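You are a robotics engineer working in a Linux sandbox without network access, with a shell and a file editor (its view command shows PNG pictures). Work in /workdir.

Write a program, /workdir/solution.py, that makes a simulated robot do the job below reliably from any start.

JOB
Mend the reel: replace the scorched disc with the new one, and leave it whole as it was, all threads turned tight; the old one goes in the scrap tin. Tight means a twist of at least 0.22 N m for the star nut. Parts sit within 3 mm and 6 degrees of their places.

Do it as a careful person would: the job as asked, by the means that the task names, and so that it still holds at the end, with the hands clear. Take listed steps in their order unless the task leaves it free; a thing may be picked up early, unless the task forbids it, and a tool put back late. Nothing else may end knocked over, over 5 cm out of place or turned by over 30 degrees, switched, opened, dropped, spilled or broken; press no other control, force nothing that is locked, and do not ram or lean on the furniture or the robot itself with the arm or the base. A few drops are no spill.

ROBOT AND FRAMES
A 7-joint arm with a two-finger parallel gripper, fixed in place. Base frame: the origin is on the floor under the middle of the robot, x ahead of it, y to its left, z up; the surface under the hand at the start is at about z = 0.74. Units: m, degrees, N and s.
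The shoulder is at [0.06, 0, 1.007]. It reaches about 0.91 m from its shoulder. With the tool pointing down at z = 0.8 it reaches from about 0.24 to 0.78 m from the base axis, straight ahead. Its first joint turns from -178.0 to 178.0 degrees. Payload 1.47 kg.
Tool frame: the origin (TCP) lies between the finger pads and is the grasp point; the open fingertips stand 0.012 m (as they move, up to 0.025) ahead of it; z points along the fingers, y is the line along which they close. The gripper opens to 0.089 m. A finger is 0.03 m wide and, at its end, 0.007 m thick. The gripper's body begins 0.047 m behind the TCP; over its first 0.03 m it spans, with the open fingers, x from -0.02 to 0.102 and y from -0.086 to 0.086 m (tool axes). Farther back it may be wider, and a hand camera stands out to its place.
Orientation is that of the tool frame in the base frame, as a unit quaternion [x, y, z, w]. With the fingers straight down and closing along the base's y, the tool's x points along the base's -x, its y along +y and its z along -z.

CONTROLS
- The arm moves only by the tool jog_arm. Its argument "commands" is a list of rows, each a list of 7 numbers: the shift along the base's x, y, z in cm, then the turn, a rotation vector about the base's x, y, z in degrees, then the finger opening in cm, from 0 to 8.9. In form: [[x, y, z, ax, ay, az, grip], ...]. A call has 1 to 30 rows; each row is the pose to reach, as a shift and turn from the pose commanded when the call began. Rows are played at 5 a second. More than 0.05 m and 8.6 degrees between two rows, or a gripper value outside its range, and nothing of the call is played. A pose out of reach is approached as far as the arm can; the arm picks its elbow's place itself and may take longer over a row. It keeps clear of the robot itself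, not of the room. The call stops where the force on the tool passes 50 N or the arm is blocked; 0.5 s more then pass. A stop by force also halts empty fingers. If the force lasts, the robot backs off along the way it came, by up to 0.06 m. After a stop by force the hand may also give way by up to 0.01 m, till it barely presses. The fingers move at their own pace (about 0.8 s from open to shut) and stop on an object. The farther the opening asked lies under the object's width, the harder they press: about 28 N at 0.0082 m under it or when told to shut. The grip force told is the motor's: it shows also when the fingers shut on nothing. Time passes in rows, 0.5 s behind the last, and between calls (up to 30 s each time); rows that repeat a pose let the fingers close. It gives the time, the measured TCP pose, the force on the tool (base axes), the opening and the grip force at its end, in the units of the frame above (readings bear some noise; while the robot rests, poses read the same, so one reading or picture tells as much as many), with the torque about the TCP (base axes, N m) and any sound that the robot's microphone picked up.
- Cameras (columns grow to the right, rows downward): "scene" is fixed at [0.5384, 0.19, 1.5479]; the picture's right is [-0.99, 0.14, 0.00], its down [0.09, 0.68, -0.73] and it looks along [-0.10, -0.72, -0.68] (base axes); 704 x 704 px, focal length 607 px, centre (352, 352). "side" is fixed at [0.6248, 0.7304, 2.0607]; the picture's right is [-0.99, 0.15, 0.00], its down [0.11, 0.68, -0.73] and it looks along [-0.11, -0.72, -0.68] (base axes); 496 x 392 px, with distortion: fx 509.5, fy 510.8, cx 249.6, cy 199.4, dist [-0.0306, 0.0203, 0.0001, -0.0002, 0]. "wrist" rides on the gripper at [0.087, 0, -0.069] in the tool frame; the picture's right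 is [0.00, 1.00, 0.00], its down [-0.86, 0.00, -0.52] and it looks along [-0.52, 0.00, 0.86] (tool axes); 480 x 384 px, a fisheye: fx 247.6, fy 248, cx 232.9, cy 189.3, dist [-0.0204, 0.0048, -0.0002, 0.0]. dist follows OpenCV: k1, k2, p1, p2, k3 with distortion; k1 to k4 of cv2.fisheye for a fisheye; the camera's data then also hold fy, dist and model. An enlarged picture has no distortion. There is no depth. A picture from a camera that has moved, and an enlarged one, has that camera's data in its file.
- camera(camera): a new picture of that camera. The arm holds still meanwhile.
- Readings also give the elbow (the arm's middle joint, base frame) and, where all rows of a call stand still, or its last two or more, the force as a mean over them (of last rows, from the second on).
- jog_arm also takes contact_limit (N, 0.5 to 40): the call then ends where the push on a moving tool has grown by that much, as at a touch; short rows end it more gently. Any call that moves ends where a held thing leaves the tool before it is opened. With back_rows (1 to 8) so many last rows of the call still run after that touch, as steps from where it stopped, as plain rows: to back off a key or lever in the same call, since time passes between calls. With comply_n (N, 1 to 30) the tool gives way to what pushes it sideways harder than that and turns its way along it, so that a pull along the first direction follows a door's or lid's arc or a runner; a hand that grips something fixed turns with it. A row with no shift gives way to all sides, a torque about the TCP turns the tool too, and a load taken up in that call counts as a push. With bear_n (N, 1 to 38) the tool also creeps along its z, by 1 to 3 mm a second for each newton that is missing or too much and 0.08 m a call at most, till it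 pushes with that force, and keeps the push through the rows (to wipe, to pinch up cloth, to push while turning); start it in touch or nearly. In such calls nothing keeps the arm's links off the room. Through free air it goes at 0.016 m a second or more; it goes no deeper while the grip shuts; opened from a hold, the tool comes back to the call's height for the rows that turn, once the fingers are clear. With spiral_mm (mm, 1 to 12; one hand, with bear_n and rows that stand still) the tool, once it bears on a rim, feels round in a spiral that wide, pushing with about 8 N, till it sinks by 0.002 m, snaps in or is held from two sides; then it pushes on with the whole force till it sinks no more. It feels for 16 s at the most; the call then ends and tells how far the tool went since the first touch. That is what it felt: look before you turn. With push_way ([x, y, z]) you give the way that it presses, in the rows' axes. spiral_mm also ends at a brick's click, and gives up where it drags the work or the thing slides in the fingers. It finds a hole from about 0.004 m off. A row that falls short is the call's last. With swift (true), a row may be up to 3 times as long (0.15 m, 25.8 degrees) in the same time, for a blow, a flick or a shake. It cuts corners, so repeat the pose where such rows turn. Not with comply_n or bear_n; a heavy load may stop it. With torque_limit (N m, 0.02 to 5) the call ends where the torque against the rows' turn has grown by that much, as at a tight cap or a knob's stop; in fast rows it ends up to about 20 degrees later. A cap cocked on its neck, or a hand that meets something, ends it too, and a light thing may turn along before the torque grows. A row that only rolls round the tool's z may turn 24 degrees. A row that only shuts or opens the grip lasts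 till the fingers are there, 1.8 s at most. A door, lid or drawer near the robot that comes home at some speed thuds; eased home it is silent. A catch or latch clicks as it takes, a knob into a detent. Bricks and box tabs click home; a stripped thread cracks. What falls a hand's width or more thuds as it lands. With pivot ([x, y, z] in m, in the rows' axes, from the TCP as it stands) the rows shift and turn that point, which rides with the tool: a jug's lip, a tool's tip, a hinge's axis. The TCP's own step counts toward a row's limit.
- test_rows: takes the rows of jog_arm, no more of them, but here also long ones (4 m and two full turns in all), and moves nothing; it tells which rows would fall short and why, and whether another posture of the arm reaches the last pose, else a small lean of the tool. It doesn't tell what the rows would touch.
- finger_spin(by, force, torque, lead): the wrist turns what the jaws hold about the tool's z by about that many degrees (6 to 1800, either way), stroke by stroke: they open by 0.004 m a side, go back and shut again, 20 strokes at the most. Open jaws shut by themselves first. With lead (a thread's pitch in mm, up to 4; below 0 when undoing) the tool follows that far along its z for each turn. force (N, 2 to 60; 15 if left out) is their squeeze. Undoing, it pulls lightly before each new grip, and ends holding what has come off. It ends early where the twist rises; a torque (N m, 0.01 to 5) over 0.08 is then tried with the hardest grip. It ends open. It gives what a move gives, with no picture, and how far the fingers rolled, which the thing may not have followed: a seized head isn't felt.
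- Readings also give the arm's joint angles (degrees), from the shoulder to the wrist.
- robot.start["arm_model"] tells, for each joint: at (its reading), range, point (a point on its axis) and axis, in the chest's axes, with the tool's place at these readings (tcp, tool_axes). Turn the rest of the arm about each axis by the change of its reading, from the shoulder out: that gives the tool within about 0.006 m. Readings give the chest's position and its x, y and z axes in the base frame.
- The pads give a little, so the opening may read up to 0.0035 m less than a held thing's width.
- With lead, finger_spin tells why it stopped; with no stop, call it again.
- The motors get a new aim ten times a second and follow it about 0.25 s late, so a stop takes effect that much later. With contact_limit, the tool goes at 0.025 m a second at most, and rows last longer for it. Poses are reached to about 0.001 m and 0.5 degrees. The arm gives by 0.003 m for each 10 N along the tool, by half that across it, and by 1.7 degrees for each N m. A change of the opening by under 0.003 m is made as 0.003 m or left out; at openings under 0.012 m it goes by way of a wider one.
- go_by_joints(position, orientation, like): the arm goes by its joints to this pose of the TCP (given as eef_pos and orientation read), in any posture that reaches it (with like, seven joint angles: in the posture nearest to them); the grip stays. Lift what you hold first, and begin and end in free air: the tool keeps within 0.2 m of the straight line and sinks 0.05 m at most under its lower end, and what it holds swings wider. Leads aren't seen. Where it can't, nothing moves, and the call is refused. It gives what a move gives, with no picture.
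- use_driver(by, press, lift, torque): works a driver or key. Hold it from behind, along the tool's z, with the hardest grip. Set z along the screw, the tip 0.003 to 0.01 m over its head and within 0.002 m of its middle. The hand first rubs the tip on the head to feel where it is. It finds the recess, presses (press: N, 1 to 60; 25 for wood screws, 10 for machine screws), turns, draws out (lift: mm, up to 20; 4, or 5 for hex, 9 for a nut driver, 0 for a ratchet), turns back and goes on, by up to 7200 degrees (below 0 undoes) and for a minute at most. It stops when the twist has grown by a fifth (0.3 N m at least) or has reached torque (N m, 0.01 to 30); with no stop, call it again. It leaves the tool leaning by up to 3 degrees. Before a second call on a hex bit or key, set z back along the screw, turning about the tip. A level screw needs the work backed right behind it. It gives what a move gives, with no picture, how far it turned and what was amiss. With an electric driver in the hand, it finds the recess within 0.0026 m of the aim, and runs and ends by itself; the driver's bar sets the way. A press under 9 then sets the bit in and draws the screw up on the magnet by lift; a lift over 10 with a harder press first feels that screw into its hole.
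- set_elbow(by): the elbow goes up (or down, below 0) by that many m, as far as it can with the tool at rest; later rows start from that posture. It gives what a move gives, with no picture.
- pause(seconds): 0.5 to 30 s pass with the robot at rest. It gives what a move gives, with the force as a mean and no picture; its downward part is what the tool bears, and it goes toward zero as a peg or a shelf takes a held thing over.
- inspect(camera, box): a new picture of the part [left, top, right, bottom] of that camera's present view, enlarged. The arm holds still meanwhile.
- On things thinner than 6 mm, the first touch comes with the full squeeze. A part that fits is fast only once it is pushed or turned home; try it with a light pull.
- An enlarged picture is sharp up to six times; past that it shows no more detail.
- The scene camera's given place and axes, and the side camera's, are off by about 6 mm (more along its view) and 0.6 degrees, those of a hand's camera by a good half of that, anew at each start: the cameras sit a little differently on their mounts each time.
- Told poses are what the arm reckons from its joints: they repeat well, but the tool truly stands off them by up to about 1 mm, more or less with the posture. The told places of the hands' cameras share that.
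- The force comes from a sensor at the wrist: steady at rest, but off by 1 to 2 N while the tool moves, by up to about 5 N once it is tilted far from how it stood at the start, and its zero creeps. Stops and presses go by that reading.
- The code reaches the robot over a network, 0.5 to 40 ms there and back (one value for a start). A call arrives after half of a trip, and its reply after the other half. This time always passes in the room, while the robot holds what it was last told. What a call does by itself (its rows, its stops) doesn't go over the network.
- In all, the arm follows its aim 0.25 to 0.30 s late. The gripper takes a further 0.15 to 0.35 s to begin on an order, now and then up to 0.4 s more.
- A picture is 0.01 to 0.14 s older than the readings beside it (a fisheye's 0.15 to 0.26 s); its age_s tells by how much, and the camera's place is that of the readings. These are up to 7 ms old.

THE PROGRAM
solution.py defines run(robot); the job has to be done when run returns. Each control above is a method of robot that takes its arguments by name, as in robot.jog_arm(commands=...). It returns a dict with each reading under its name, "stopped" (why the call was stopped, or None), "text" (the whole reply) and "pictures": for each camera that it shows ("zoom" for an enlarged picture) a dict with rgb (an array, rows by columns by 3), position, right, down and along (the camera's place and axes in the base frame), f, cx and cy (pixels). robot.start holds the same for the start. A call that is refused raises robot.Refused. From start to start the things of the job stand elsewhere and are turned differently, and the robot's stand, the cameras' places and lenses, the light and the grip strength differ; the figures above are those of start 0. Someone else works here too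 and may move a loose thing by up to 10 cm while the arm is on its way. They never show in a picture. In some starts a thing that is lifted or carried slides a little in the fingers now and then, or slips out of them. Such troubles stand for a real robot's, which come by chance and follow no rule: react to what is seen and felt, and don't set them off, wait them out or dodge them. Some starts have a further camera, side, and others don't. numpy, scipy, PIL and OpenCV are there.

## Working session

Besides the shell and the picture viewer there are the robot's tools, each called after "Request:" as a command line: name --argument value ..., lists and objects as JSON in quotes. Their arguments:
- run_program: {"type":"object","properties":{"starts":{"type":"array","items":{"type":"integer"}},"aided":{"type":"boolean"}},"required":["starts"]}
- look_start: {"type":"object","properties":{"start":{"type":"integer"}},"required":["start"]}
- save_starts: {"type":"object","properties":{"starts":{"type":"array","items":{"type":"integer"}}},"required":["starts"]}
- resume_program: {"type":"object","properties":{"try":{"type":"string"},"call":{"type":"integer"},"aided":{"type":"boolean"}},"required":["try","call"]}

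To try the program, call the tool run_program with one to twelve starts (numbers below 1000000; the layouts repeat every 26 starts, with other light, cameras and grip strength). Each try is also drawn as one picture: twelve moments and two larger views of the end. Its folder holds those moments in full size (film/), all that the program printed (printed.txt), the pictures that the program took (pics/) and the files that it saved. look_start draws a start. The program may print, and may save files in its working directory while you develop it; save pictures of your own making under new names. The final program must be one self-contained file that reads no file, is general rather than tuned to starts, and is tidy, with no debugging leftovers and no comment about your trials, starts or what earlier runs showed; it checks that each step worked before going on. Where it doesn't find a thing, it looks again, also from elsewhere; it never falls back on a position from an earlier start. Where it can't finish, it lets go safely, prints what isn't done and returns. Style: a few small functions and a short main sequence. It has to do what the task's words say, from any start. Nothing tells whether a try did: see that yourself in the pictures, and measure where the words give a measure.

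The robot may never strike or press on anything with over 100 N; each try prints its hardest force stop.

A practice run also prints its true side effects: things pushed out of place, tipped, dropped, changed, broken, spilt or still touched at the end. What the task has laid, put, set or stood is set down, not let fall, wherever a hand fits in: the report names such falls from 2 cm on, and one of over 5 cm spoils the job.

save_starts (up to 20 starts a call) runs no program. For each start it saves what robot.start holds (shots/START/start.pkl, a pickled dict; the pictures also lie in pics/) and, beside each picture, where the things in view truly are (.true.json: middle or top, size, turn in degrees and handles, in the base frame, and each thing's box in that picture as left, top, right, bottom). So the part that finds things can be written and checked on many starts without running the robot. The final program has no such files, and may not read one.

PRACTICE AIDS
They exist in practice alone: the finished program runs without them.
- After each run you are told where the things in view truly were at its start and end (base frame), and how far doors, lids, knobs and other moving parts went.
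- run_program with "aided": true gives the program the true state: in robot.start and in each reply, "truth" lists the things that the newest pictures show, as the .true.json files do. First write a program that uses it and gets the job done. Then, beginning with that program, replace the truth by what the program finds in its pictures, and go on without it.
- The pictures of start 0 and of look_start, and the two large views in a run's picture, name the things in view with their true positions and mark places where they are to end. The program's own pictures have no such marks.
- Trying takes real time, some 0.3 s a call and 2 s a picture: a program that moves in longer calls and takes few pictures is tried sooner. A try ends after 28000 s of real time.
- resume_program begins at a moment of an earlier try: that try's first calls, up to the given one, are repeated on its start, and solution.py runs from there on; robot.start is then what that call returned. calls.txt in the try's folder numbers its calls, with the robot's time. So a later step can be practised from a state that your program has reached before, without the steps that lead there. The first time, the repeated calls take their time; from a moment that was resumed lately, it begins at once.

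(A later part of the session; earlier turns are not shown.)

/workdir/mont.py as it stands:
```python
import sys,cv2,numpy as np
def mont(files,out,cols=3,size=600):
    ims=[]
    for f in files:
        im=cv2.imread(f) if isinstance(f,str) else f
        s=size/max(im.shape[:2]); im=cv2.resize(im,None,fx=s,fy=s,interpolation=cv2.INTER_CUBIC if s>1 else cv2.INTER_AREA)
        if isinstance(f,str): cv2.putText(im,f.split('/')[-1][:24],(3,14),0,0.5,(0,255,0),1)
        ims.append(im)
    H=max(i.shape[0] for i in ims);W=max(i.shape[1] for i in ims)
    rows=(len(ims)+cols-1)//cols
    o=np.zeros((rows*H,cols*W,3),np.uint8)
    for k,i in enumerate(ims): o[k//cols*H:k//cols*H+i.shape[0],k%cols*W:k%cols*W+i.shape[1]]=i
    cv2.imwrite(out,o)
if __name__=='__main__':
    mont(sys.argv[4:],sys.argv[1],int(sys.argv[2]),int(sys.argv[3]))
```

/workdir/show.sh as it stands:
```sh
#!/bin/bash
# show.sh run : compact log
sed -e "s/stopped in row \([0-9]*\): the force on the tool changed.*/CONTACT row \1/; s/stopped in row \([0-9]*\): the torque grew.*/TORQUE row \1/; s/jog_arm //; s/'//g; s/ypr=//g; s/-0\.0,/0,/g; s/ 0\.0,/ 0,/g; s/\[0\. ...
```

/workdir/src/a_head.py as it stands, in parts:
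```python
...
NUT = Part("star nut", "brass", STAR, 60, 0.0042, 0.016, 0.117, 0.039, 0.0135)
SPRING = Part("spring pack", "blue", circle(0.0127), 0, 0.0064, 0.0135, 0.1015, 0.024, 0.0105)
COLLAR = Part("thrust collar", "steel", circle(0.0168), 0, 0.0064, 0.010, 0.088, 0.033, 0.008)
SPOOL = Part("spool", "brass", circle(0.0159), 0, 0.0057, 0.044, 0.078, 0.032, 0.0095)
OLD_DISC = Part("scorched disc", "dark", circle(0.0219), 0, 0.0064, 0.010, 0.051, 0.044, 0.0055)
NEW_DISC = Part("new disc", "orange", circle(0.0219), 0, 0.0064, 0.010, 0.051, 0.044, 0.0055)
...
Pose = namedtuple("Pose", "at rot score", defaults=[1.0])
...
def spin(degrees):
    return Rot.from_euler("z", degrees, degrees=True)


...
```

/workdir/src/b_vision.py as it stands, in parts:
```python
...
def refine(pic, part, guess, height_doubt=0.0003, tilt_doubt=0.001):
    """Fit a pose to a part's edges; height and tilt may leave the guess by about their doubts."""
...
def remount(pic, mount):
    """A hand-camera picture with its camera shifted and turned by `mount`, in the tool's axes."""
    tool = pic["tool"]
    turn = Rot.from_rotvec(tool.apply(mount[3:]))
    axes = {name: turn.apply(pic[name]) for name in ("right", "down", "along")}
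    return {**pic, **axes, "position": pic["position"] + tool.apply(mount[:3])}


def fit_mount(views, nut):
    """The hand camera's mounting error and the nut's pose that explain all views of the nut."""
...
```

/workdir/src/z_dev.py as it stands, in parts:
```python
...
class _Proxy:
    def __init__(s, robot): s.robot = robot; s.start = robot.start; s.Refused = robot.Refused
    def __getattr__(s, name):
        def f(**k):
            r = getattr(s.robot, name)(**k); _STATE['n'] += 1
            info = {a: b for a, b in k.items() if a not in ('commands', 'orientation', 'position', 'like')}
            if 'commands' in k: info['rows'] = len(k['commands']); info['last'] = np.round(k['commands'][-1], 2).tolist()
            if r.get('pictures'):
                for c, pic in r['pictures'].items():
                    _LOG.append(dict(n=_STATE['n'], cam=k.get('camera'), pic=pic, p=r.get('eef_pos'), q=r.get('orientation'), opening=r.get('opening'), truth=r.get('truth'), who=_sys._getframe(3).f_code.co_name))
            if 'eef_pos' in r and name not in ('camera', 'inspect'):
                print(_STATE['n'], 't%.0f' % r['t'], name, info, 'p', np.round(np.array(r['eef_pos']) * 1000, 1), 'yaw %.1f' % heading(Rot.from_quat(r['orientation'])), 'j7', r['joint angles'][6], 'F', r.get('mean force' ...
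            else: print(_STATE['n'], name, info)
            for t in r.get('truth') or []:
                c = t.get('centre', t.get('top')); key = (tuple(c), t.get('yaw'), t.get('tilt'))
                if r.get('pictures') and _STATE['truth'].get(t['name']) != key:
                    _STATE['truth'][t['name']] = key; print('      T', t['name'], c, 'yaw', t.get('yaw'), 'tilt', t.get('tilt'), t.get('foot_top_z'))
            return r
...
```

View /workdir/runs/013_start1/film.png

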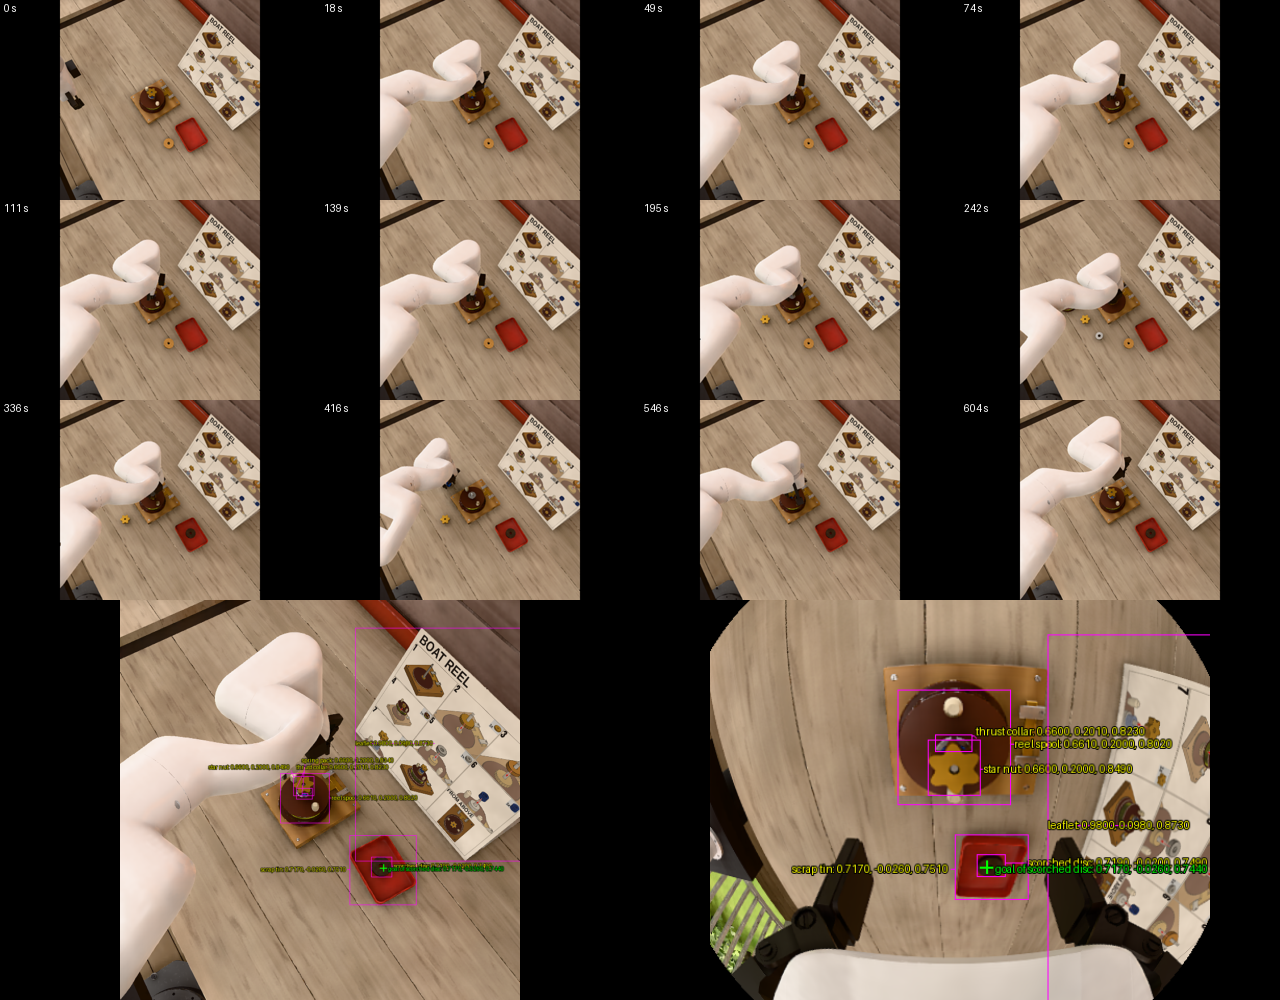

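```bash
cd /workdir && ./show.sh runs/013_start1 | grep -E "fit_mount|=====|in_hand|lower|> look|trying|knob" | cut -c1-200; ./show.sh runs/013_start1 200 | sed -n '/star nut,screw_on)$/,$p' | grep -v "^   > \(match\|refine\)"
```

```text
===== survey (.)
   > knob_line ([0.6634 0.2015 0.818 ]) -> 88.9839
   > fit_mount ((.,.,.,.),Pose([663.2 201.7 857. ] [30.1  0.  -0. ] s=0.36)) -> ([ 0.002  -0.0035 -0.0053  0.0007 -0.0038  0.0006],Pose([660.3 199.3 857. ] [30.1  0.   0. ] s=0.65))
   > knob_line ([0.6603 0.1993 0.818 ]) -> 91.4639
===== unscrew (.,.)
===== shift_part (.,.,star nut,park)
   > in_hand (star nut) -> Pose([-1.6  0.4 11.1] [  59.9   -0.1 -179.5] s=0.92)
   > lower (Pose([-1.6  0.4 11.1] [  59.9   -0.1 -179.5] s=0.92),0.7560) -> -0.0016
===== shift_part (.,.,spring pack,park)
   > look (spring pack,Pose([660.3 199.3 841.5] [91.5  0.   0. ] s=1.00)) -> Pose([660.5 199.4 841.5] [ 0. -0.  0.] s=0.59)
   > in_hand (spring pack) -> Pose([-0.6  0.4 15.7] [ 91.6  -0.  179.8] s=0.80)
   > lower (Pose([-0.6  0.4 15.7] [ 91.6  -0.  179.8] s=0.80),0.7535) -> -0.0009
===== shift_part (.,.,thrust collar,park)
   > look (thrust collar,Pose([660.3 199.3 828. ] [91.5  0.   0. ] s=1.00)) -> Pose([660.3 199.3 828. ] [-0. -0. -0.] s=0.48)
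   > in_hand (thrust collar) -> Pose([-1.   0.1 18. ] [ 91.3  -0.1 179.5] s=0.76)
   > lower (Pose([-1.   0.1 18. ] [ 91.3  -0.1 179.5] s=0.76),0.7500) -> -0.0014
===== shift_part (.,.,spool,park)
   > knob_line ([0.6605 0.1996 0.818 ]) -> 90.6018
   > look (spool,Pose([660.3 199.3 818. ] [91.5  0.   0. ] s=1.00)) -> Pose([660.5 199.6 818. ] [90.6  0.   0. ] s=0.51)
   > knob_line ([0.4877 0.3243 0.8129]) -> 91.0625
   > in_hand (spool) -> Pose([-0.3  0.1 15.7] [   0.7   -0.1 -179.6] s=0.55)
   > lower (Pose([-0.3  0.1 15.7] [   0.7   -0.1 -179.6] s=0.55),0.7840) -> 0.0002
===== shift_part (.,.,scorched disc,scrap)
   > look (scorched disc,Pose([660.3 199.3 791. ] [91.5  0.   0. ] s=1.00)) -> Pose([660.6 199.5 790.9] [-0. -0.  0.] s=0.57)
   > look (scrap tin,Pose([711.5 -24.8 762. ] [85.  0.  0.] s=0.97)) -> Pose([719.2 -21.  762. ] [85.  0.  0.] s=0.87)
   > in_hand (scorched disc) -> Pose([-0.2  0.3 18.1] [  91.1   -0.3 -179.3] s=0.68)
   > lower (Pose([-0.2  0.3 18.1] [  91.1   -0.3 -179.3] s=0.68),0.7540) -> -0.0006
===== shift_part (.,.,new disc,fit)
   > look (new disc,Pose([605.6  -5.1 750. ] [0. 0. 0.] s=0.91)) -> Pose([613.1  -3.3 750. ] [-0.  0.  0.] s=0.47)
   > look (new disc,Pose([613.1  -3.3 750. ] [-0.  0.  0.] s=0.47)) -> Pose([613.3  -3.3 750. ] [-0.  0.  0.] s=0.46)
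   > in_hand (new disc) -> Pose([-0.4  0.3 18.2] [  91.6    1.4 -179.4] s=0.69)
   > lower (Pose([-0.4  0.3 18.2] [  91.6    1.4 -179.4] s=0.69),0.7910) -> -0.0005
===== shift_part (.,.,spool,fit)
   > knob_line ([0.4883 0.3254 0.7841]) -> 91.6219
   > look (spool,Pose([487.5 325.  784.2] [91.1 -0.2  0.5] s=1.00)) -> Pose([488.3 325.4 784.1] [91.6  0.   0. ] s=0.44)
   > knob_line ([0.6603 0.1988 0.9093]) -> 91.0542
   > in_hand (spool) -> Pose([ 0.1  0.2 15.2] [   0.6    0.4 -179.3] s=0.57)
   > lower (Pose([ 0.1  0.2 15.2] [   0.6    0.4 -179.3] s=0.57),0.8180) -> -0.0002
===== shift_part (.,.,thrust collar,fit)
   > look (thrust collar,Pose([523.6  96.  748.6] [-0.   0.  -0.6] s=1.00)) -> Pose([524.1  95.3 748.6] [-0.  0.  0.] s=0.66)
   > in_hand (thrust collar) -> Pose([-0.7 -0.  17.2] [ 91.1   0.8 179.1] s=0.76)
   > lower (Pose([-0.7 -0.  17.2] [ 91.1   0.8 179.1] s=0.76),0.8280) -> 0.0181
the thrust collar stuck 18 mm over its seat; trying again
   > in_hand (thrust collar) -> Pose([-0.4  0.  16.9] [ 91.3   0.1 178.7] s=0.74)
   > lower (Pose([-0.4  0.  16.9] [ 91.3   0.1 178.7] s=0.74),0.7500) -> -0.0030
   > look (thrust collar,Pose([604.6  47.7 747. ] [ 0.2 -0.1 -1.3] s=1.00)) -> Pose([605.3  47.2 747.1] [-0. -0. -0.] s=0.64)
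   > in_hand (thrust collar) -> Pose([ 0.4  0.  16.3] [ 91.6   0.3 179.5] s=0.74)
   > lower (Pose([ 0.4  0.  16.3] [ 91.6   0.3 179.5] s=0.74),0.8280) -> -0.0015
===== shift_part (.,.,spring pack,fit)
   > look (spring pack,Pose([616.7 348.4 752.6] [ 0.  -0.1 -0.3] s=1.00)) -> Pose([616.9 348.9 752.5] [-0.  0.  0.] s=0.49)
   > in_hand (spring pack) -> Pose([-1.1  0.3 15. ] [ 91.5   0.1 179.6] s=0.78)
   > lower (Pose([-1.1  0.3 15. ] [ 91.5   0.1 179.6] s=0.78),0.8415) -> 0.0093
the spring pack stuck 9 mm over its seat; trying again
   > in_hand (spring pack) -> Pose([-1.3 -0.1 15.3] [ 91.5  -0.3 178.9] s=0.77)
   > lower (Pose([-1.3 -0.1 15.3] [ 91.5  -0.3 178.9] s=0.77),0.7535) -> -0.0016
   > look (spring pack,Pose([616.7 348.5 751.9] [-0.   0.3 -1.1] s=1.00)) -> Pose([617.1 349.2 751.8] [ 0. -0.  0.] s=0.59)
   > in_hand (spring pack) -> Pose([ 1.2  0.4 12.6] [  91.5    0.2 -179.5] s=0.76)
   > lower (Pose([ 1.2  0.4 12.6] [  91.5    0.2 -179.5] s=0.76),0.8415) -> -0.0001
===== shift_part (.,.,star nut,screw_on)
   > look (star nut,Pose([510.2 195.6 754.4] [31.3  0.2  0.6] s=1.00)) -> Pose([511.2 196.2 754.4] [29.1  0.   0. ] s=0.65)
   > in_hand (star nut) -> Pose([ 0.2 -0.1 10.3] [ 119.7    0.  -179.5] s=0.92)
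===== shift_part (.,.,star nut,screw_on)
315 t432 {rows: 1, last: [0, 0, 0.01, 0, 0, 0, 5.9]} p [659.5 197.8 919.7] yaw 91.5 j7 -70.9 F [-0.1, -0.3, -0.6] Tz 0.0 o 0.0593  
316 t434 {rows: 8, last: [-14.94, -0.24, 0.01, 0, 0, 59.82, 5.9]} p [509.7 194.5 920.4] yaw 151.2 j7 -125.9 F [-0.3, -0.3, -0.2] Tz 0.0 o 0.0593  
317 t435 {rows: 3, last: [0.02, 0.06, -9.52, 0, 0, 0, 5.9]} p [510.4 195.  824.8] yaw 151.2 j7 -122.7 F [0.3, -0.2, 0.2] Tz 0.01 o 0.0593  
318 t436 pause p [509.9 195.4 824.5] yaw 151.1 j7 -122.6 F [-0.09, -0.3, -0.25] Tz 0.0 o 0.0593  
319 inspect {camera: wrist, box: [137, 93, 330, 264]}
      T spring pack [0.66, 0.2, 0.835] yaw -89.0 tilt 0 [0.828, 0.841]
   > look (star nut,Pose([510.2 195.6 754.4] [31.3  0.2  0.6] s=1.00)) -> Pose([511.2 196.2 754.4] [29.1  0.   0. ] s=0.65)
   > find (star nut) -> Pose([511.2 196.2 754.4] [29.1  0.   0. ] s=0.65)
320 t438 {rows: 1, last: [0.09, 0.09, -3.0, 0, 0, -2.19, 5.5]} p [511.6 196.9 794.5] yaw 148.9 j7 -119.0 F [-0.1, -0.2, -0.2] Tz -0.01 o 0.0551  
321 t440 {contact_limit: 4, rows: 6, last: [-0.02, -0.04, -2.98, 0, 0, 0, 5.5]} p [510.7 196.  764.8] yaw 149.0 j7 -117.7 F [-0.1, -0.3, -0.3] Tz 0.01 o 0.0551  
322 t441 {rows: 2, last: [0, 0, 0, 0, 0, 0, 2.9]} p [510.7 196.  765. ] yaw 149.0 j7 -117.7 F [-0.13, -0.28, 0.0] Tz 0.01 o 0.0388  
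323 t442 {rows: 3, last: [0, 0, 2.0, 0, 0, 0, 2.9]} p [510.9 196.  785. ] yaw 149.0 j7 -118.5 F [-0.2, -0.4, -0.9] Tz 0.0 o 0.0388  
324 t444 {rows: 4, last: [0, 0, 13.5, 0, 0, 0, 2.9]} p [510.6 196.3 919.7] yaw 148.9 j7 -123.3 F [-0.3, -0.7, -1.2] Tz 0.01 o 0.0388  
325 t445 {rows: 4, last: [14.96, 0.31, 0.01, 0, 0, -10.72, 2.9]} p [661.3 199.9 920.3] yaw 138.5 j7 -115.0 F [0.1, -0.5, -0.7] Tz 0.0 o 0.0388  
326 t447 {rows: 1, last: [-0.05, -0.03, -2.87, 0, 0, 0, 2.9]} p [660.7 198.1 892.3] yaw 138.5 j7 -114.8 F [-0.3, -0.7, -1.0] Tz 0.0 o 0.0388  
327 t448 pause p [660.7 198.2 892.2] yaw 138.5 j7 -114.8 F [-0.08, -0.55, -1.08] Tz 0.0 o 0.0388  
328 inspect {camera: wrist, box: [152, 192, 314, 308]}
      T star nut [0.659, 0.2, 0.875] yaw 78.0 tilt 0 [0.867, 0.884]
   > in_hand (star nut) -> Pose([ 0.2 -0.1 10.3] [ 119.7    0.  -179.5] s=0.92)
329 t449 {rows: 1, last: [0, 0.06, -0.06, 0, 0, 0, 2.9]} p [660.3 199.6 890.7] yaw 138.5 j7 -114.6 F [-0.1, -0.6, -1.1] Tz 0.01 o 0.0388  
330 t450 pause p [660.2 199.6 890.9] yaw 138.5 j7 -114.6 F [0, -0.76, -1.0] Tz 0.01 o 0.0388  
331 t451 pause p [660.2 199.6 890.9] yaw 138.5 j7 -114.6 F [-0.01, -0.76, -1.01] Tz 0.01 o 0.0388  
332 t452 pause p [660.2 199.6 890.9] yaw 138.5 j7 -114.6 F [-0.01, -0.78, -1.02] Tz 0.0 o 0.0388  
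333 t453 pause p [660.2 199.6 890.9] yaw 138.5 j7 -114.6 F [0, -0.79, -0.99] Tz 0.01 o 0.0388  
   > twist () -> 0.0075
334 t456 {contact_limit: 3, rows: 13, last: [0, 0, -2.5, 0, 0, 0, 2.9]} p [661.4 198.2 873.8] yaw 138.4 j7 -114.6 F [2.8, -1.1, -0.3] Tz 0.01 o 0.0388 CONTACT row 11
335 t461 {rows: 21, last: [-0.03, 0.02, -0.08, 0, 0, 119.82, 2.9]} p [660.4 201.5 872.9] yaw -101.9 j7 109.2 F [2.9, 3.5, -1.3] Tz 0.04 o 0.0388  
336 t462 pause p [660.4 201.5 872.9] yaw -101.9 j7 109.2 F [2.38, 3.34, -1.08] Tz 0.04 o 0.0388  
337 t464 {rows: 5, last: [0, 0, 0.2, 0, 0, 0, 2.9]} p [660.4 201.5 872.9] yaw -101.9 j7 109.2 F [3.04, 3.57, -3.7] Tz 0.04 o 0.0388  
338 t464 {rows: 1, last: [0, 0, -0.2, 0, 0, 0, 2.9]} p [660.4 201.5 872.9] yaw -101.9 j7 109.2 F [1.2, 3.2, -0.9] Tz 0.03 o 0.0388  
   > nut_is_caught () -> True
339 t466 {rows: 1, last: [0, 0, 0, 0, 0, 0, 5.5]} p [660.5 201.5 872.9] yaw -101.9 j7 109.3 F [-0.26, -0.27, -0.42] Tz 0.0 o 0.0547  
340 t469 {rows: 13, last: [-0.05, -0.07, 0, -0.19, 0.02, -120.0, 5.5]} p [659.5 198.7 873. ] yaw 138.2 j7 -114.2 F [-0.3, -0.7, -0.4] Tz 0.01 o 0.0547  
341 t471 {rows: 2, last: [0, 0, 0, 0, 0, 0, 2.9]} p [660.5 199.5 873.2] yaw 138.3 j7 -114.3 F [1.5, 0.62, -0.54] Tz 0.0 o 0.0388  
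342 t474 {torque_limit: 0.15, rows: 16, last: [0, 0, -0.08, 0, 0, 120.11, 2.9]} p [660.1 200.3 872.6] yaw -101.8 j7 109.3 F [3.0, 1.5, -0.2] Tz 0.04 o 0.0388  
343 t476 {rows: 1, last: [0, 0, 0, 0, 0, 0, 5.5]} p [659.5 198.8 872.1] yaw -101.8 j7 109.2 F [1.14, 0.55, -0.78] Tz 0.0 o 0.0547  
344 t479 {rows: 13, last: [0.06, 0.04, 0, 0, 0, -120.0, 5.5]} p [660.3 199.  872.7] yaw 138.4 j7 -114.2 F [0.1, -0.3, -0.3] Tz 0.0 o 0.0547  
345 t481 {rows: 2, last: [0, 0, 0, 0, 0, 0, 2.9]} p [660.5 199.2 872.7] yaw 138.4 j7 -114.2 F [0.28, 0.06, -0.24] Tz -0.01 o 0.0388  
346 t485 {torque_limit: 0.15, rows: 16, last: [0, 0, -0.08, 0, 0, 120.0, 2.9]} p [660.2 200.6 871.8] yaw -102.1 j7 109.6 F [-0.4, 2.5, 2.0] Tz 0.03 o 0.0391  
347 t486 {rows: 1, last: [0, 0, 0, 0, 0, 0, 5.5]} p [660.2 199.5 871.3] yaw -101.8 j7 109.4 F [-0.13, 0.76, 0.22] Tz 0.01 o 0.0547  
348 t489 {rows: 13, last: [0, -0.01, 0, 0, 0, -120.0, 5.5]} p [660.  199.3 871.2] yaw 138.3 j7 -113.7 F [0, -0.6, -0.3] Tz -0.01 o 0.0547  
349 t491 {rows: 2, last: [0, 0, 0, 0, 0, 0, 2.9]} p [660.3 199.7 871.3] yaw 138.2 j7 -113.7 F [0.8, 0.19, -0.5] Tz 0.0 o 0.0388  
350 t495 {torque_limit: 0.15, rows: 16, last: [0, 0, -0.08, 0, 0, 120.03, 2.9]} p [659.9 200.1 870.6] yaw -102.2 j7 109.9 F [1.6, 1.8, -0.1] Tz 0.03 o 0.0388  
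351 t496 {rows: 1, last: [0, 0, 0, 0, 0, 0, 5.5]} p [659.5 199.  870.7] yaw -101.8 j7 109.4 F [0.5, 0.38, -0.43] Tz 0.0 o 0.0547  
352 t499 {rows: 13, last: [0.05, 0, 0, 0, 0, -120.0, 5.5]} p [660.9 199.3 870.9] yaw 138.4 j7 -113.8 F [-0.2, -0.6, -0.5] Tz 0.01 o 0.0547  
353 t500 {rows: 2, last: [0, 0, 0, 0, 0, 0, 2.9]} p [660.7 199.5 870.8] yaw 138.1 j7 -113.5 F [0.29, -0.15, -0.4] Tz 0.01 o 0.0391  
354 t504 {torque_limit: 0.15, rows: 17, last: [0, 0, -0.08, 0, 0, 119.98, 2.9]} p [660.2 200.9 870.1] yaw -101.7 j7 109.3 F [-0.4, 2.2, -0.3] Tz -0.03 o 0.0391  
355 t506 {rows: 1, last: [0, 0, 0, 0, 0, 0, 5.5]} p [660.4 199.4 870.1] yaw -101.8 j7 109.5 F [-0.28, 0.53, -0.48] Tz 0.01 o 0.0547  
356 t509 {rows: 13, last: [-0.02, -0.01, 0, 0, 0, -120.0, 5.5]} p [660.2 199.  869.7] yaw 138.5 j7 -113.8 F [0.3, -0.3, -0.3] Tz 0.0 o 0.0547  
357 t510 {rows: 2, last: [0, 0, 0, 0, 0, 0, 2.9]} p [660.7 199.3 870. ] yaw 138.4 j7 -113.8 F [1.05, 0.57, -0.2] Tz 0.01 o 0.0391  
358 t514 {torque_limit: 0.15, rows: 17, last: [0, 0, -0.08, 0, 0, 119.99, 2.9]} p [660.4 200.9 869.1] yaw -102.1 j7 109.9 F [2.9, 2.9, -0.3] Tz 0.03 o 0.0388  
359 t516 {rows: 1, last: [0, 0, 0, 0, 0, 0, 5.5]} p [660.4 200.9 869.1] yaw -102.3 j7 110.2 F [-0.33, -0.29, -0.33] Tz 0.0 o 0.0547  
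360 t519 {rows: 13, last: [-0.01, -0.08, 0, 0, 0, -120.0, 5.5]} p [660.6 198.2 869.3] yaw 138.4 j7 -113.7 F [0, -0.4, -0.4] Tz -0.01 o 0.0547  
361 t520 {rows: 2, last: [0, 0, 0, 0, 0, 0, 2.9]} p [661.1 199.1 869.3] yaw 138.4 j7 -113.7 F [1.2, 0.55, -0.41] Tz 0.0 o 0.0391  
362 t524 {torque_limit: 0.15, rows: 17, last: [0, 0, -0.08, 0, 0, 119.97, 2.9]} p [660.3 201.3 868.3] yaw -102.0 j7 109.8 F [0.6, 3.7, -0.5] Tz 0.03 o 0.0391  
363 t526 {rows: 1, last: [0, 0, 0, 0, 0, 0, 5.5]} p [660.3 201.3 868.3] yaw -102.1 j7 109.9 F [-0.22, -0.09, -0.55] Tz 0.01 o 0.0547  
364 t530 {rows: 13, last: [-0.02, -0.08, 0, 0, 0, -120.0, 5.5]} p [659.8 197.2 867.7] yaw 138.3 j7 -112.8 F [0, -0.5, -0.4] Tz 0.0 o 0.0547  
365 t531 {rows: 2, last: [0, 0, 0, 0, 0, 0, 2.9]} p [660.9 199.  868.7] yaw 138.3 j7 -112.8 F [2.44, 1.34, -0.54] Tz 0.01 o 0.0388  
366 t535 {torque_limit: 0.15, rows: 17, last: [0, 0, -0.08, 0, 0, 119.96, 2.9]} p [660.2 201.  867.8] yaw -101.8 j7 110.4 F [2.0, 5.1, -0.3] Tz 0.03 o 0.0388  
367 t537 {rows: 1, last: [0, 0, 0, 0, 0, 0, 5.5]} p [660.2 201.  867.8] yaw -101.9 j7 110.6 F [-0.14, 0.03, -0.4] Tz 0.0 o 0.0547  
368 t540 {rows: 13, last: [0.02, -0.03, 0, 0, 0, -120.0, 5.5]} p [660.3 197.1 867.7] yaw 138.3 j7 -112.3 F [-0.2, -0.3, -0.3] Tz 0.0 o 0.0547  
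369 t542 {rows: 2, last: [0, 0, 0, 0, 0, 0, 2.9]} p [661.4 198.6 867.9] yaw 138.4 j7 -112.2 F [1.98, 1.0, -0.31] Tz 0.01 o 0.0388  
370 t546 {torque_limit: 0.15, rows: 17, last: [0, 0, -0.08, 0, 0, 119.99, 2.9]} p [660.5 201.7 866.9] yaw -101.8 j7 110.8 F [2.6, 6.2, 0.0] Tz 0.12 o 0.0388  
371 t547 {rows: 1, last: [0, 0, 0, 0, 0, 0, 5.5]} p [660.5 201.7 866.9] yaw -102.0 j7 111.0 F [-0.16, -0.26, -0.15] Tz 0.01 o 0.0547  
372 t551 {rows: 13, last: [-0.01, -0.07, 0, 0, 0, -120.0, 5.5]} p [659.9 196.5 866.6] yaw 138.2 j7 -111.8 F [-0.1, -0.2, -0.3] Tz 0.0 o 0.0547  
373 t552 {rows: 2, last: [0, 0, 0, 0, 0, 0, 2.9]} p [661.9 198.5 867.5] yaw 138.2 j7 -111.7 F [3.23, 1.77, -0.47] Tz -0.03 o 0.0388  
374 t553 {torque_limit: 0.15, rows: 17, last: [0, 0, -0.08, 0, 0, 119.98, 2.9]} p [661.6 198.1 867.4] yaw 125.3 j7 -99.8 F [-0.8, 0.5, 0.9] Tz -0.16 o 0.0388 TORQUE row 3
375 t554 pause p [661.6 198.1 867.4] yaw 125.5 j7 -100.0 F [0.58, 0.85, 0.16] Tz -0.08 o 0.0388  
376 t555 pause p [661.6 198.1 867.4] yaw 125.6 j7 -100.0 F [0.46, 0.57, 0.13] Tz -0.03 o 0.0388  
377 t556 pause p [661.6 198.1 867.4] yaw 125.6 j7 -100.1 F [0.5, 0.44, 0.07] Tz -0.03 o 0.0388  
378 t557 pause p [661.6 198.1 867.4] yaw 125.6 j7 -100.1 F [0.53, 0.35, 0.07] Tz -0.04 o 0.0388  
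   > twist () -> -0.0450
379 t558 {rows: 1, last: [0, 0, 0, 0, 0, -4.0, 2.9]} p [661.5 198.  867.4] yaw 122.3 j7 -96.9 F [0.3, 0.4, -0.3] Tz 0.2 o 0.0388  
380 t559 pause p [661.5 198.  867.3] yaw 121.8 j7 -96.6 F [0.13, -0.23, 0.03] Tz 0.14 o 0.0388  
381 t560 pause p [661.5 198.  867.3] yaw 121.8 j7 -96.6 F [0.14, -0.24, 0.04] Tz 0.1 o 0.0388  
382 t561 pause p [661.5 198.  867.3] yaw 121.8 j7 -96.5 F [0.11, -0.24, 0.02] Tz 0.07 o 0.0388  
383 t562 pause p [661.5 198.  867.3] yaw 121.8 j7 -96.5 F [-0.01, -0.29, 0.0] Tz 0.04 o 0.0388  
   > twist () -> 0.0875
384 t563 {rows: 1, last: [0, 0, 0, 0, 0, -4.0, 2.9]} p [661.4 198.  867.3] yaw 118.0 j7 -93.0 F [1.3, -0.3, -0.3] Tz 0.24 o 0.0388  
385 t564 pause p [661.4 198.  867.2] yaw 117.7 j7 -92.8 F [-0.12, -0.88, 0.23] Tz 0.13 o 0.0388  
386 t565 pause p [661.1 197.8 866.8] yaw 117.7 j7 -92.7 F [-0.03, -0.63, 0.12] Tz 0.05 o 0.0388  
387 t566 pause p [661.2 197.9 866.8] yaw 117.7 j7 -92.7 F [-0.05, -0.62, 0.16] Tz 0.04 o 0.0388  
388 t567 pause p [661.2 197.8 866.8] yaw 117.7 j7 -92.7 F [-0.04, -0.54, 0.06] Tz 0.11 o 0.0388  
   > twist () -> 0.0825
389 t568 {rows: 1, last: [0, 0, 0, 0, 0, -4.0, 2.9]} p [661.  197.8 866.7] yaw 114.2 j7 -89.4 F [1.2, 0, -0.5] Tz 0.25 o 0.0388  
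390 t569 pause p [661.  197.8 866.7] yaw 114.0 j7 -89.3 F [-0.51, -0.67, 0.06] Tz 0.09 o 0.0388  
391 t570 pause p [661.  197.8 866.7] yaw 113.9 j7 -89.2 F [-0.52, -0.65, 0.13] Tz 0.06 o 0.0388  
392 t571 pause p [661.  197.8 866.7] yaw 113.9 j7 -89.2 F [-0.43, -0.67, 0.12] Tz 0.07 o 0.0388  
393 t572 pause p [661.  197.8 866.6] yaw 113.9 j7 -89.2 F [-0.42, -0.63, 0.21] Tz 0.11 o 0.0388  
   > twist () -> 0.0825
394 t572 {rows: 1, last: [0, 0, 0, 0, 0, -4.0, 2.9]} p [660.9 197.7 866.6] yaw 110.1 j7 -85.6 F [-2.5, -1.8, 1.0] Tz 0.33 o 0.0391  
395 t574 pause p [660.9 197.7 866.6] yaw 110.0 j7 -85.4 F [-0.67, -0.9, 0.26] Tz 0.14 o 0.0391  
396 t575 pause p [660.9 197.7 866.5] yaw 109.8 j7 -85.3 F [-0.68, -0.73, 0.12] Tz 0.13 o 0.0391  
397 t576 pause p [660.9 197.7 866.5] yaw 109.8 j7 -85.3 F [-0.76, -0.69, -0.04] Tz 0.07 o 0.0391  
398 t577 pause p [660.9 197.7 866.5] yaw 109.8 j7 -85.3 F [-0.81, -0.75, 0.09] Tz 0.07 o 0.0391  
   > twist () -> 0.1025
399 t577 {rows: 1, last: [0, 0, 0, 0, 0, -4.0, 2.9]} p [660.8 197.6 866.5] yaw 106.3 j7 -82.2 F [-2.3, -2.6, -0.4] Tz 0.3 o 0.0391  
400 t578 pause p [660.8 197.6 866.5] yaw 106.0 j7 -82.0 F [-2.39, -2.58, -0.32] Tz 0.14 o 0.0391  
401 t579 pause p [660.8 197.5 866.5] yaw 105.9 j7 -81.9 F [-2.87, -3.14, -0.37] Tz 0.1 o 0.0391  
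402 t580 pause p [660.8 197.6 866.5] yaw 105.9 j7 -81.9 F [-3.05, -3.39, -0.44] Tz 0.13 o 0.0391  
403 t582 pause p [660.8 197.6 866.5] yaw 105.9 j7 -81.9 F [-3.16, -3.55, -0.34] Tz 0.16 o 0.0391  
   > twist () -> 0.1325
404 t582 {rows: 1, last: [0, 0, 0, 0, 0, -4.0, 2.9]} p [660.6 197.6 866.5] yaw 102.4 j7 -78.5 F [-5.0, -4.9, -0.2] Tz 0.49 o 0.0391  
405 t583 pause p [660.7 197.6 866.5] yaw 102.1 j7 -78.2 F [-3.16, -3.97, -0.32] Tz 0.2 o 0.0391  
406 t584 pause p [660.7 197.6 866.5] yaw 102.0 j7 -78.1 F [-3.21, -3.98, -0.28] Tz 0.24 o 0.0391  
407 t585 pause p [660.6 197.6 866.5] yaw 101.9 j7 -78.1 F [-3.24, -3.94, -0.25] Tz 0.21 o 0.0391  
408 t586 pause p [660.6 197.6 866.5] yaw 101.9 j7 -78.1 F [-3.27, -3.91, -0.24] Tz 0.2 o 0.0391  
   > twist () -> 0.2125
409 t587 {rows: 1, last: [0, 0, 0, 0, 0, -4.0, 2.9]} p [660.6 197.5 866.6] yaw 98.7 j7 -75.0 F [-3.8, -4.7, -0.4] Tz 0.51 o 0.0391  
410 t588 pause p [660.6 197.5 866.6] yaw 98.4 j7 -74.7 F [-3.67, -4.35, -0.15] Tz 0.36 o 0.0391  
411 t589 pause p [660.6 197.5 866.6] yaw 98.3 j7 -74.6 F [-3.7, -4.11, -0.21] Tz 0.23 o 0.0391  
412 t590 pause p [660.5 197.5 866.7] yaw 98.2 j7 -74.5 F [-4.54, -3.86, -0.15] Tz 0.26 o 0.0391  
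413 t591 pause p [660.5 197.5 866.7] yaw 98.2 j7 -74.5 F [-4.66, -3.85, -0.19] Tz 0.27 o 0.0391  
   > twist () -> 0.2800
414 t592 {rows: 1, last: [0, 0, 0, 0, 0, -4.0, 2.9]} p [660.4 197.4 866.6] yaw 94.8 j7 -71.4 F [-4.9, -3.6, -0.3] Tz 0.66 o 0.0391  
415 t593 pause p [660.4 197.4 866.6] yaw 94.3 j7 -71.0 F [-4.75, -3.59, -0.39] Tz 0.34 o 0.0391  
416 t594 pause p [660.4 197.3 866.6] yaw 94.1 j7 -70.9 F [-4.75, -3.44, -0.37] Tz 0.24 o 0.0391  
417 t595 pause p [660.4 197.4 866.6] yaw 94.1 j7 -70.8 F [-4.84, -3.36, -0.37] Tz 0.24 o 0.0391  
418 t596 pause p [660.4 197.4 866.5] yaw 94.0 j7 -70.8 F [-4.84, -3.35, -0.37] Tz 0.22 o 0.0391  
   > twist () -> 0.2600
419 t597 {rows: 1, last: [0, 0, 0, 0, 0, -4.0, 2.9]} p [660.2 197.7 866.5] yaw 90.5 j7 -67.4 F [-4.7, -3.9, -0.5] Tz 0.52 o 0.0395  
420 t598 pause p [660.2 197.8 866.6] yaw 90.2 j7 -67.1 F [-4.73, -3.84, -0.36] Tz 0.44 o 0.0395  
421 t599 pause p [660.2 197.8 866.6] yaw 90.2 j7 -67.0 F [-4.8, -3.71, -0.38] Tz 0.39 o 0.0395  
422 t600 pause p [660.2 197.8 866.7] yaw 90.0 j7 -67.0 F [-4.86, -3.67, -0.35] Tz 0.33 o 0.0395  
423 t601 pause p [660.2 197.9 866.7] yaw 90.0 j7 -67.0 F [-4.84, -3.64, -0.36] Tz 0.23 o 0.0395  
   > twist () -> 0.3475
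424 t603 {rows: 1, last: [0, 0, 0, 0, 0, 0, 5.5]} p [660.3 198.  866.8] yaw 90.2 j7 -67.2 F [-0.77, -1.2, -0.93] Tz 0.0 o 0.0551  
   > shift_part (star nut,screw_on) -> None
425 t604 {rows: 3, last: [0, 0, 10.0, 0, 0, 0, 8.9]} p [661.4 197.9 967.1] yaw 89.7 j7 -67.5 F [0, -0.5, -1.0] Tz 0.0 o 0.0889  
```

```bash
cd /workdir && cat > dev/lib.py <<'E'
import sys,time,glob,pickle,json,re; sys.path.insert(0,'/workdir')
exec(''.join(open(f'/workdir/src/{f}.py').read() for f in('a_head','b_vision','c_arm','d_job')))
from mont import mont
np.set_printoptions(precision=2,suppress=True,linewidth=200)
P={'star nut':NUT,'spring pack':SPRING,'thrust collar':COLLAR,'reel spool':SPOOL,'scorched disc':OLD_DISC,'new disc':NEW_DISC}
def load(run):
    L=pickle.load(open(glob.glob(f'/workdir/runs/{run}*/log.pkl')[0],'rb'))
    for e in L:
        e['pic']['rgb']=cv2.imdecode(e['pic']['rgb'],1)
        if e['q'] is not None: e['pic']['tool']=Rot.from_quat(e['q'])
    return {e['n']:e for e in L}
E
cat > dev/t4.py <<'E'
exec(open('/workdir/dev/lib.py').read())
for run,c,y in(('013_start0',[.538,-.396,.857],45),('013_start1',[.66,.2,.857],30)):
    L=load(run); V=[L[n] for n in(9,12,15,18)]
    print({k:v for k,v in V[0]['pic'].items() if k not in('rgb',)}, V[0]['pic']['rgb'].shape, V[0]['p'],V[0]['q'])
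    m,nut=fit_mount([v['pic'] for v in V],Pose(np.array(c),spin(y))); print(m*1000,nut.at*1000,nut.score)
    for v in V:
        pic=remount(v['pic'],m)
        a=refine(pic,NUT,nut,1e-5); b=refine(pic,NUT,nut,.004,.1)
        R=pic['tool']
        print(v['p'],R.inv().apply(v['pic']['position']-v['p'])*1000,v['pic'].get('age_s'),(a.at-c)*1000,'%.2f'%a.score,(b.at-c)*1000,b.rot.as_euler('ZYX',degrees=True),'%.2f'%b.score)
E
python3 dev/t4.py; grep -n "" runs/013_start1/calls.txt | sed -n '250,262p' | cut -c1-200;  ./show.sh runs/013_start1 200 | grep -B22 "thrust collar stuck"
```

```text
{'position': array([ 0.48, -0.46,  0.99]), 'right': array([-0.69,  0.72, -0.  ]), 'down': array([0.62, 0.6 , 0.51]), 'along': array([ 0.37,  0.36, -0.86]), 'f': 638.6, 'cx': 242.5, 'cy': 239.1, 'age_s': 0.221} (480, 480, 3) None None
250:250 353.3 s jog_arm
251:251 354.5 s jog_arm
252:252 356.0 s jog_arm
253:253 357.6 s jog_arm
254:254 359.2 s jog_arm
255:255 360.2 s pause
256:256 360.2 s inspect
257:257 361.9 s jog_arm
258:258 363.9 s jog_arm
259:259 364.6 s jog_arm
260:260 365.6 s jog_arm
261:261 366.4 s jog_arm
262:262 367.4 s jog_arm
219 t318 {contact_limit: 4, rows: 7, last: [0.02, 0.01, -3.02, 0, 0, 0, 4.9]} p [524.2  95.3 765.1] yaw 91.1 j7 -80.1 F [0.1, -0.2, -0.7] Tz 0.0 o 0.0483  
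220 t320 {rows: 2, last: [0, 0, 0, 0, 0, 0, 2.3]} p [524.2  95.3 765.2] yaw 91.1 j7 -80.1 F [-0.11, -0.03, -0.53] Tz 0.01 o 0.0323  
221 t321 {rows: 3, last: [0, 0, 2.0, 0, 0, 0, 2.3]} p [523.7  95.1 785. ] yaw 91.1 j7 -80.0 F [0, 0.2, -0.7] Tz 0.0 o 0.0323  
222 t323 {rows: 4, last: [0, 0, 13.49, 0, 0, 0, 2.3]} p [523.6  95.1 919.6] yaw 91.1 j7 -79.6 F [-0.1, -0.5, -1.1] Tz 0.0 o 0.0323  
223 t324 {rows: 5, last: [13.66, 10.41, 0.02, 0, 0, 0, 2.3]} p [660.5 199.4 919.7] yaw 91.1 j7 -73.0 F [-0.3, -0.5, -1.2] Tz 0.01 o 0.0323  
224 t325 {rows: 1, last: [-0.01, -0.01, -2.84, 0, 0, 0, 2.3]} p [659.7 199.3 891.3] yaw 91.1 j7 -73.0 F [-0.7, -0.1, -1.3] Tz 0.0 o 0.0323  
225 t326 pause p [659.9 199.6 892. ] yaw 91.1 j7 -73.0 F [-0.25, -0.03, -0.9] Tz 0.0 o 0.0323  
226 inspect {camera: wrist, box: [166, 194, 300, 294]}
      T thrust collar [0.66, 0.202, 0.872] yaw -89.0 tilt 0 [0.867, 0.877]
   > match (thrust collar,[0.6597 0.1993 0.8748],0.0150) -> Pose([659.7 200.1 874.8] [0. 0. 0.] s=0.70)
   > refine (thrust collar,Pose([659.7 200.1 874.8] [0. 0. 0.] s=0.70),0.0005,0.1000) -> Pose([659.9 198.9 874.8] [ 0.  -0.8 -0.9] s=0.76)
   > in_hand (thrust collar) -> Pose([-0.7 -0.  17.2] [ 91.1   0.8 179.1] s=0.76)
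227 t327 {rows: 1, last: [0.03, 0.07, 0.08, 0, 0, 0, 2.3]} p [660.5 200.  892.6] yaw 91.1 j7 -72.9 F [-0.2, -0.3, -0.6] Tz 0.0 o 0.0323  
228 t330 {contact_limit: 3, rows: 11, last: [0, 0, -5.02, 0, 0, 0, 2.3]} p [660.7 199.3 863.8] yaw 91.1 j7 -72.9 F [-0.2, -1.3, 0.0] Tz 0.01 o 0.0323 CONTACT row 8
229 t330 {rows: 1, last: [0, -0.02, 0.05, 0, 0, 0, 2.3]} p [660.9 199.6 864.6] yaw 91.1 j7 -72.9 F [-0.8, -1.4, -0.8] Tz 0.0 o 0.0323  
230 t331 {contact_limit: 3, rows: 5, last: [0, 0, -2.21, 0, 0, 0, 2.3]} p [660.8 199.5 864.5] yaw 91.1 j7 -72.9 F [-0.7, -1.3, -0.1] Tz 0.0 o 0.0323 CONTACT row 2
231 t332 {rows: 1, last: [0, 0, 0.05, 0, 0, 0, 2.3]} p [660.8 199.5 864.5] yaw 91.1 j7 -72.9 F [-0.1, -0.3, -0.3] Tz 0.0 o 0.0323  
232 t333 {contact_limit: 3, rows: 5, last: [0, 0, -2.26, 0, 0, 0, 2.3]} p [660.3 199.5 864.2] yaw 91.1 j7 -72.9 F [-0.2, -1.2, -0.6] Tz 0.0 o 0.0323 CONTACT row 2
233 t334 {rows: 1, last: [0, -0.02, 0.05, 0, 0, 0, 2.3]} p [660.4 199.8 865. ] yaw 91.1 j7 -72.9 F [0, 0, -1.0] Tz 0.0 o 0.0323  
234 t335 {contact_limit: 3, rows: 5, last: [0, 0, -2.27, 0, 0, 0, 2.3]} p [660.9 198.8 863.3] yaw 91.1 j7 -72.9 F [-0.6, -0.8, -0.5] Tz -0.01 o 0.0323 CONTACT row 2
235 t336 {rows: 1, last: [-0.01, -0.02, 0.05, 0, 0, 0, 2.3]} p [661.2 199.6 864.3] yaw 91.1 j7 -72.8 F [-0.7, -1.0, -0.6] Tz 0.0 o 0.0323  
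   > lower (Pose([-0.7 -0.  17.2] [ 91.1   0.8 179.1] s=0.76),0.8280) -> 0.0181
the thrust collar stuck 18 mm over its seat; trying againTraceback (most recent call last):
  File "/workdir/dev/t4.py", line 5, in <module>
    m,nut=fit_mount([v['pic'] for v in V],Pose(np.array(c),spin(y))); print(m*1000,nut.at*1000,nut.score)
          ~~~~~~~~~^^^^^^^^^^^^^^^^^^^^^^^^^^^^^^^^^^^^^^^^^^^^^^^^^
  File "<string>", line 228, in fit_mount
    return func(*args, **kwargs)
    vector_fun = VectorFunction(
        fun_wrapped,
    ...<6 lines>...
        workers=workers
    )
    self._update_fun()
    ~~~~~~~~~~~~~~~~^^
    self.f = self.fun_wrapped(xp_copy(self.x))
             ~~~~~~~~~~~~~~~~^^^^^^^^^^^^^^^^^
    return np.atleast_1d(self.fun(x))
                         ~~~~~~~~^^^
    return self.f(x, *self.args, **self.kwargs)
           ~~~~~~^^^^^^^^^^^^^^^^^^^^^^^^^^^^^^
  File "<string>", line 225, in offsets
  File "<string>", line 207, in remount
KeyError: 'tool'
```

```bash
cd /workdir && cat > solution.py <<'E'
def run(robot):
    def show(r): print(' | '.join(l for l in r['text'].split('\n') if not l.startswith(('chest','elbow','joint')))); print({k:v for k,v in r.items() if k not in('text','pictures','truth','chest axes','chest position','elbow','joint angles')})
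    show(robot.start)
    r = robot.jog_arm(commands=[[0,0,0,0,0,0,2.3]]*2, bear_n=5, spiral_mm=3); show(r)
    r = robot.pause(seconds=1); show(r)
    r = robot.jog_arm(commands=[[0,0,0,0,0,0,2.3]]*3); show(r)
    r = robot.camera(camera='wrist'); print(r.get('truth'))
    r = robot.jog_arm(commands=[[0,0,0.3,0,0,0,2.3]]*3); show(r)
E
python3 - <<'E'
import re
p='/workdir/src/z_dev.py'; s=open(p).read()
s=s.replace("p=r.get('eef_pos'), q=r.get('orientation'), opening=r.get('opening')","p=_STATE['reply']['eef_pos'], q=_STATE['reply']['orientation'], opening=_STATE['reply']['opening']")
s=s.replace("            if r.get('pictures'):\n","            if 'eef_pos' in r: _STATE['reply'] = r\n            if r.get('pictures'):\n")
s=s.replace("s.Refused = robot.Refused","s.Refused = robot.Refused; _STATE['reply'] = robot.start")
open(p,'w').write(s)
p='/workdir/dev/lib.py'; s=open(p).read()
s=s.replace("        if e['q'] is not None: e['pic']['tool']=Rot.from_quat(e['q'])","""        if e['q'] is not None: e['pic']['tool']=Rot.from_quat(e['q'])
        else:
            y=e['pic']['right']; a=e['pic']['along']; d=e['pic']['down']
            M=Rot.align_vectors([y,d,a],[[0,1,0],[-.857,0,-.515],[-.515,0,.857]])[0]; e['pic']['tool']=M; e['p']=e['pic']['position']-M.apply([.087,0,-.069])""")
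open(p,'w').write(s)
E
python3 dev/t4.py
```

```text
{'position': array([ 0.48, -0.46,  0.99]), 'right': array([-0.69,  0.72, -0.  ]), 'down': array([0.62, 0.6 , 0.51]), 'along': array([ 0.37,  0.36, -0.86]), 'f': 638.6, 'cx': 242.5, 'cy': 239.1, 'age_s': 0.221, 'tool': Rotation.from_matrix(array([[-0.72, -0.69,  0.  ],
                            [-0.69,  0.72, -0.  ],
                            [ 0.  , -0.  , -1.  ]]))} (480, 480, 3) [ 0.54 -0.4   0.92] None
[ 5.21 -0.87 -5.97  3.2  -7.38  0.28] [ 538.67 -395.22  857.  ] 0.7666666666666667
[ 0.54 -0.4   0.92] [ 87.   0. -69.] 0.221 [ 0.55  0.69 -0.  ] 0.73 [ 1.22  1.37 -1.3 ] [45.1  -0.37  0.37] 0.87
[ 0.54 -0.39  0.87] [ 87.  -0. -69.] 0.234 [ 0.75  0.83 -0.  ] 0.96 [ 0.99  1.07 -0.34] [45.29 -0.75 -0.02] 0.99
[ 0.54 -0.4   0.87] [ 87.   0. -69.] 0.24 [ 0.66  0.74 -0.  ] 0.86 [ 0.13  0.2  -0.68] [44.79  0.41  0.59] 0.88
[ 0.54 -0.4   0.92] [ 87.  -0. -69.] 0.22 [ 0.65  0.77 -0.  ] 0.80 [ 0.12  0.25 -1.  ] [44.84  0.34  0.7 ] 0.86
{'position': array([0.66, 0.11, 0.99]), 'right': array([-1.  ,  0.02, -0.  ]), 'down': array([0.01, 0.86, 0.52]), 'along': array([ 0.01,  0.52, -0.86]), 'f': 637.7, 'cx': 239.4, 'cy': 236.2, 'age_s': 0.188, 'tool': Rotation.from_matrix(array([[-0.02, -1.  ,  0.  ],
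                            [-1.  ,  0.02,  0.  ],
                            [-0.  , -0.  , -1.  ]]))} (480, 480, 3) [0.66 0.2  0.92] None
[ 2.11 -3.57 -5.27 -0.29 -4.6   0.56] [660.33 199.26 857.  ] 0.6722222222222223
[0.66 0.2  0.92] [ 87.   0. -69.] 0.188 [ 0.42 -0.75 -0.  ] 0.69 [ 0.36  0.14 -1.3 ] [30.15  0.74  0.91] 0.79
[0.66 0.2  0.87] [ 87.   0. -69.] 0.179 [ 0.18 -0.7  -0.  ] 0.81 [ 0.2   0.35 -1.04] [30.25  0.15  1.07] 0.86
[0.66 0.2  0.87] [ 87.  -0. -69.] 0.183 [ 0.22 -0.84 -0.  ] 0.80 [ 0.22 -1.91 -1.06] [30.06  0.89 -0.68] 0.81
[0.66 0.2  0.92] [ 87.   0. -69.] 0.184 [ 0.42 -0.66 -0.  ] 0.67 [ 0.4  -1.39 -1.  ] [29.98  0.55  0.3 ] 0.80
```

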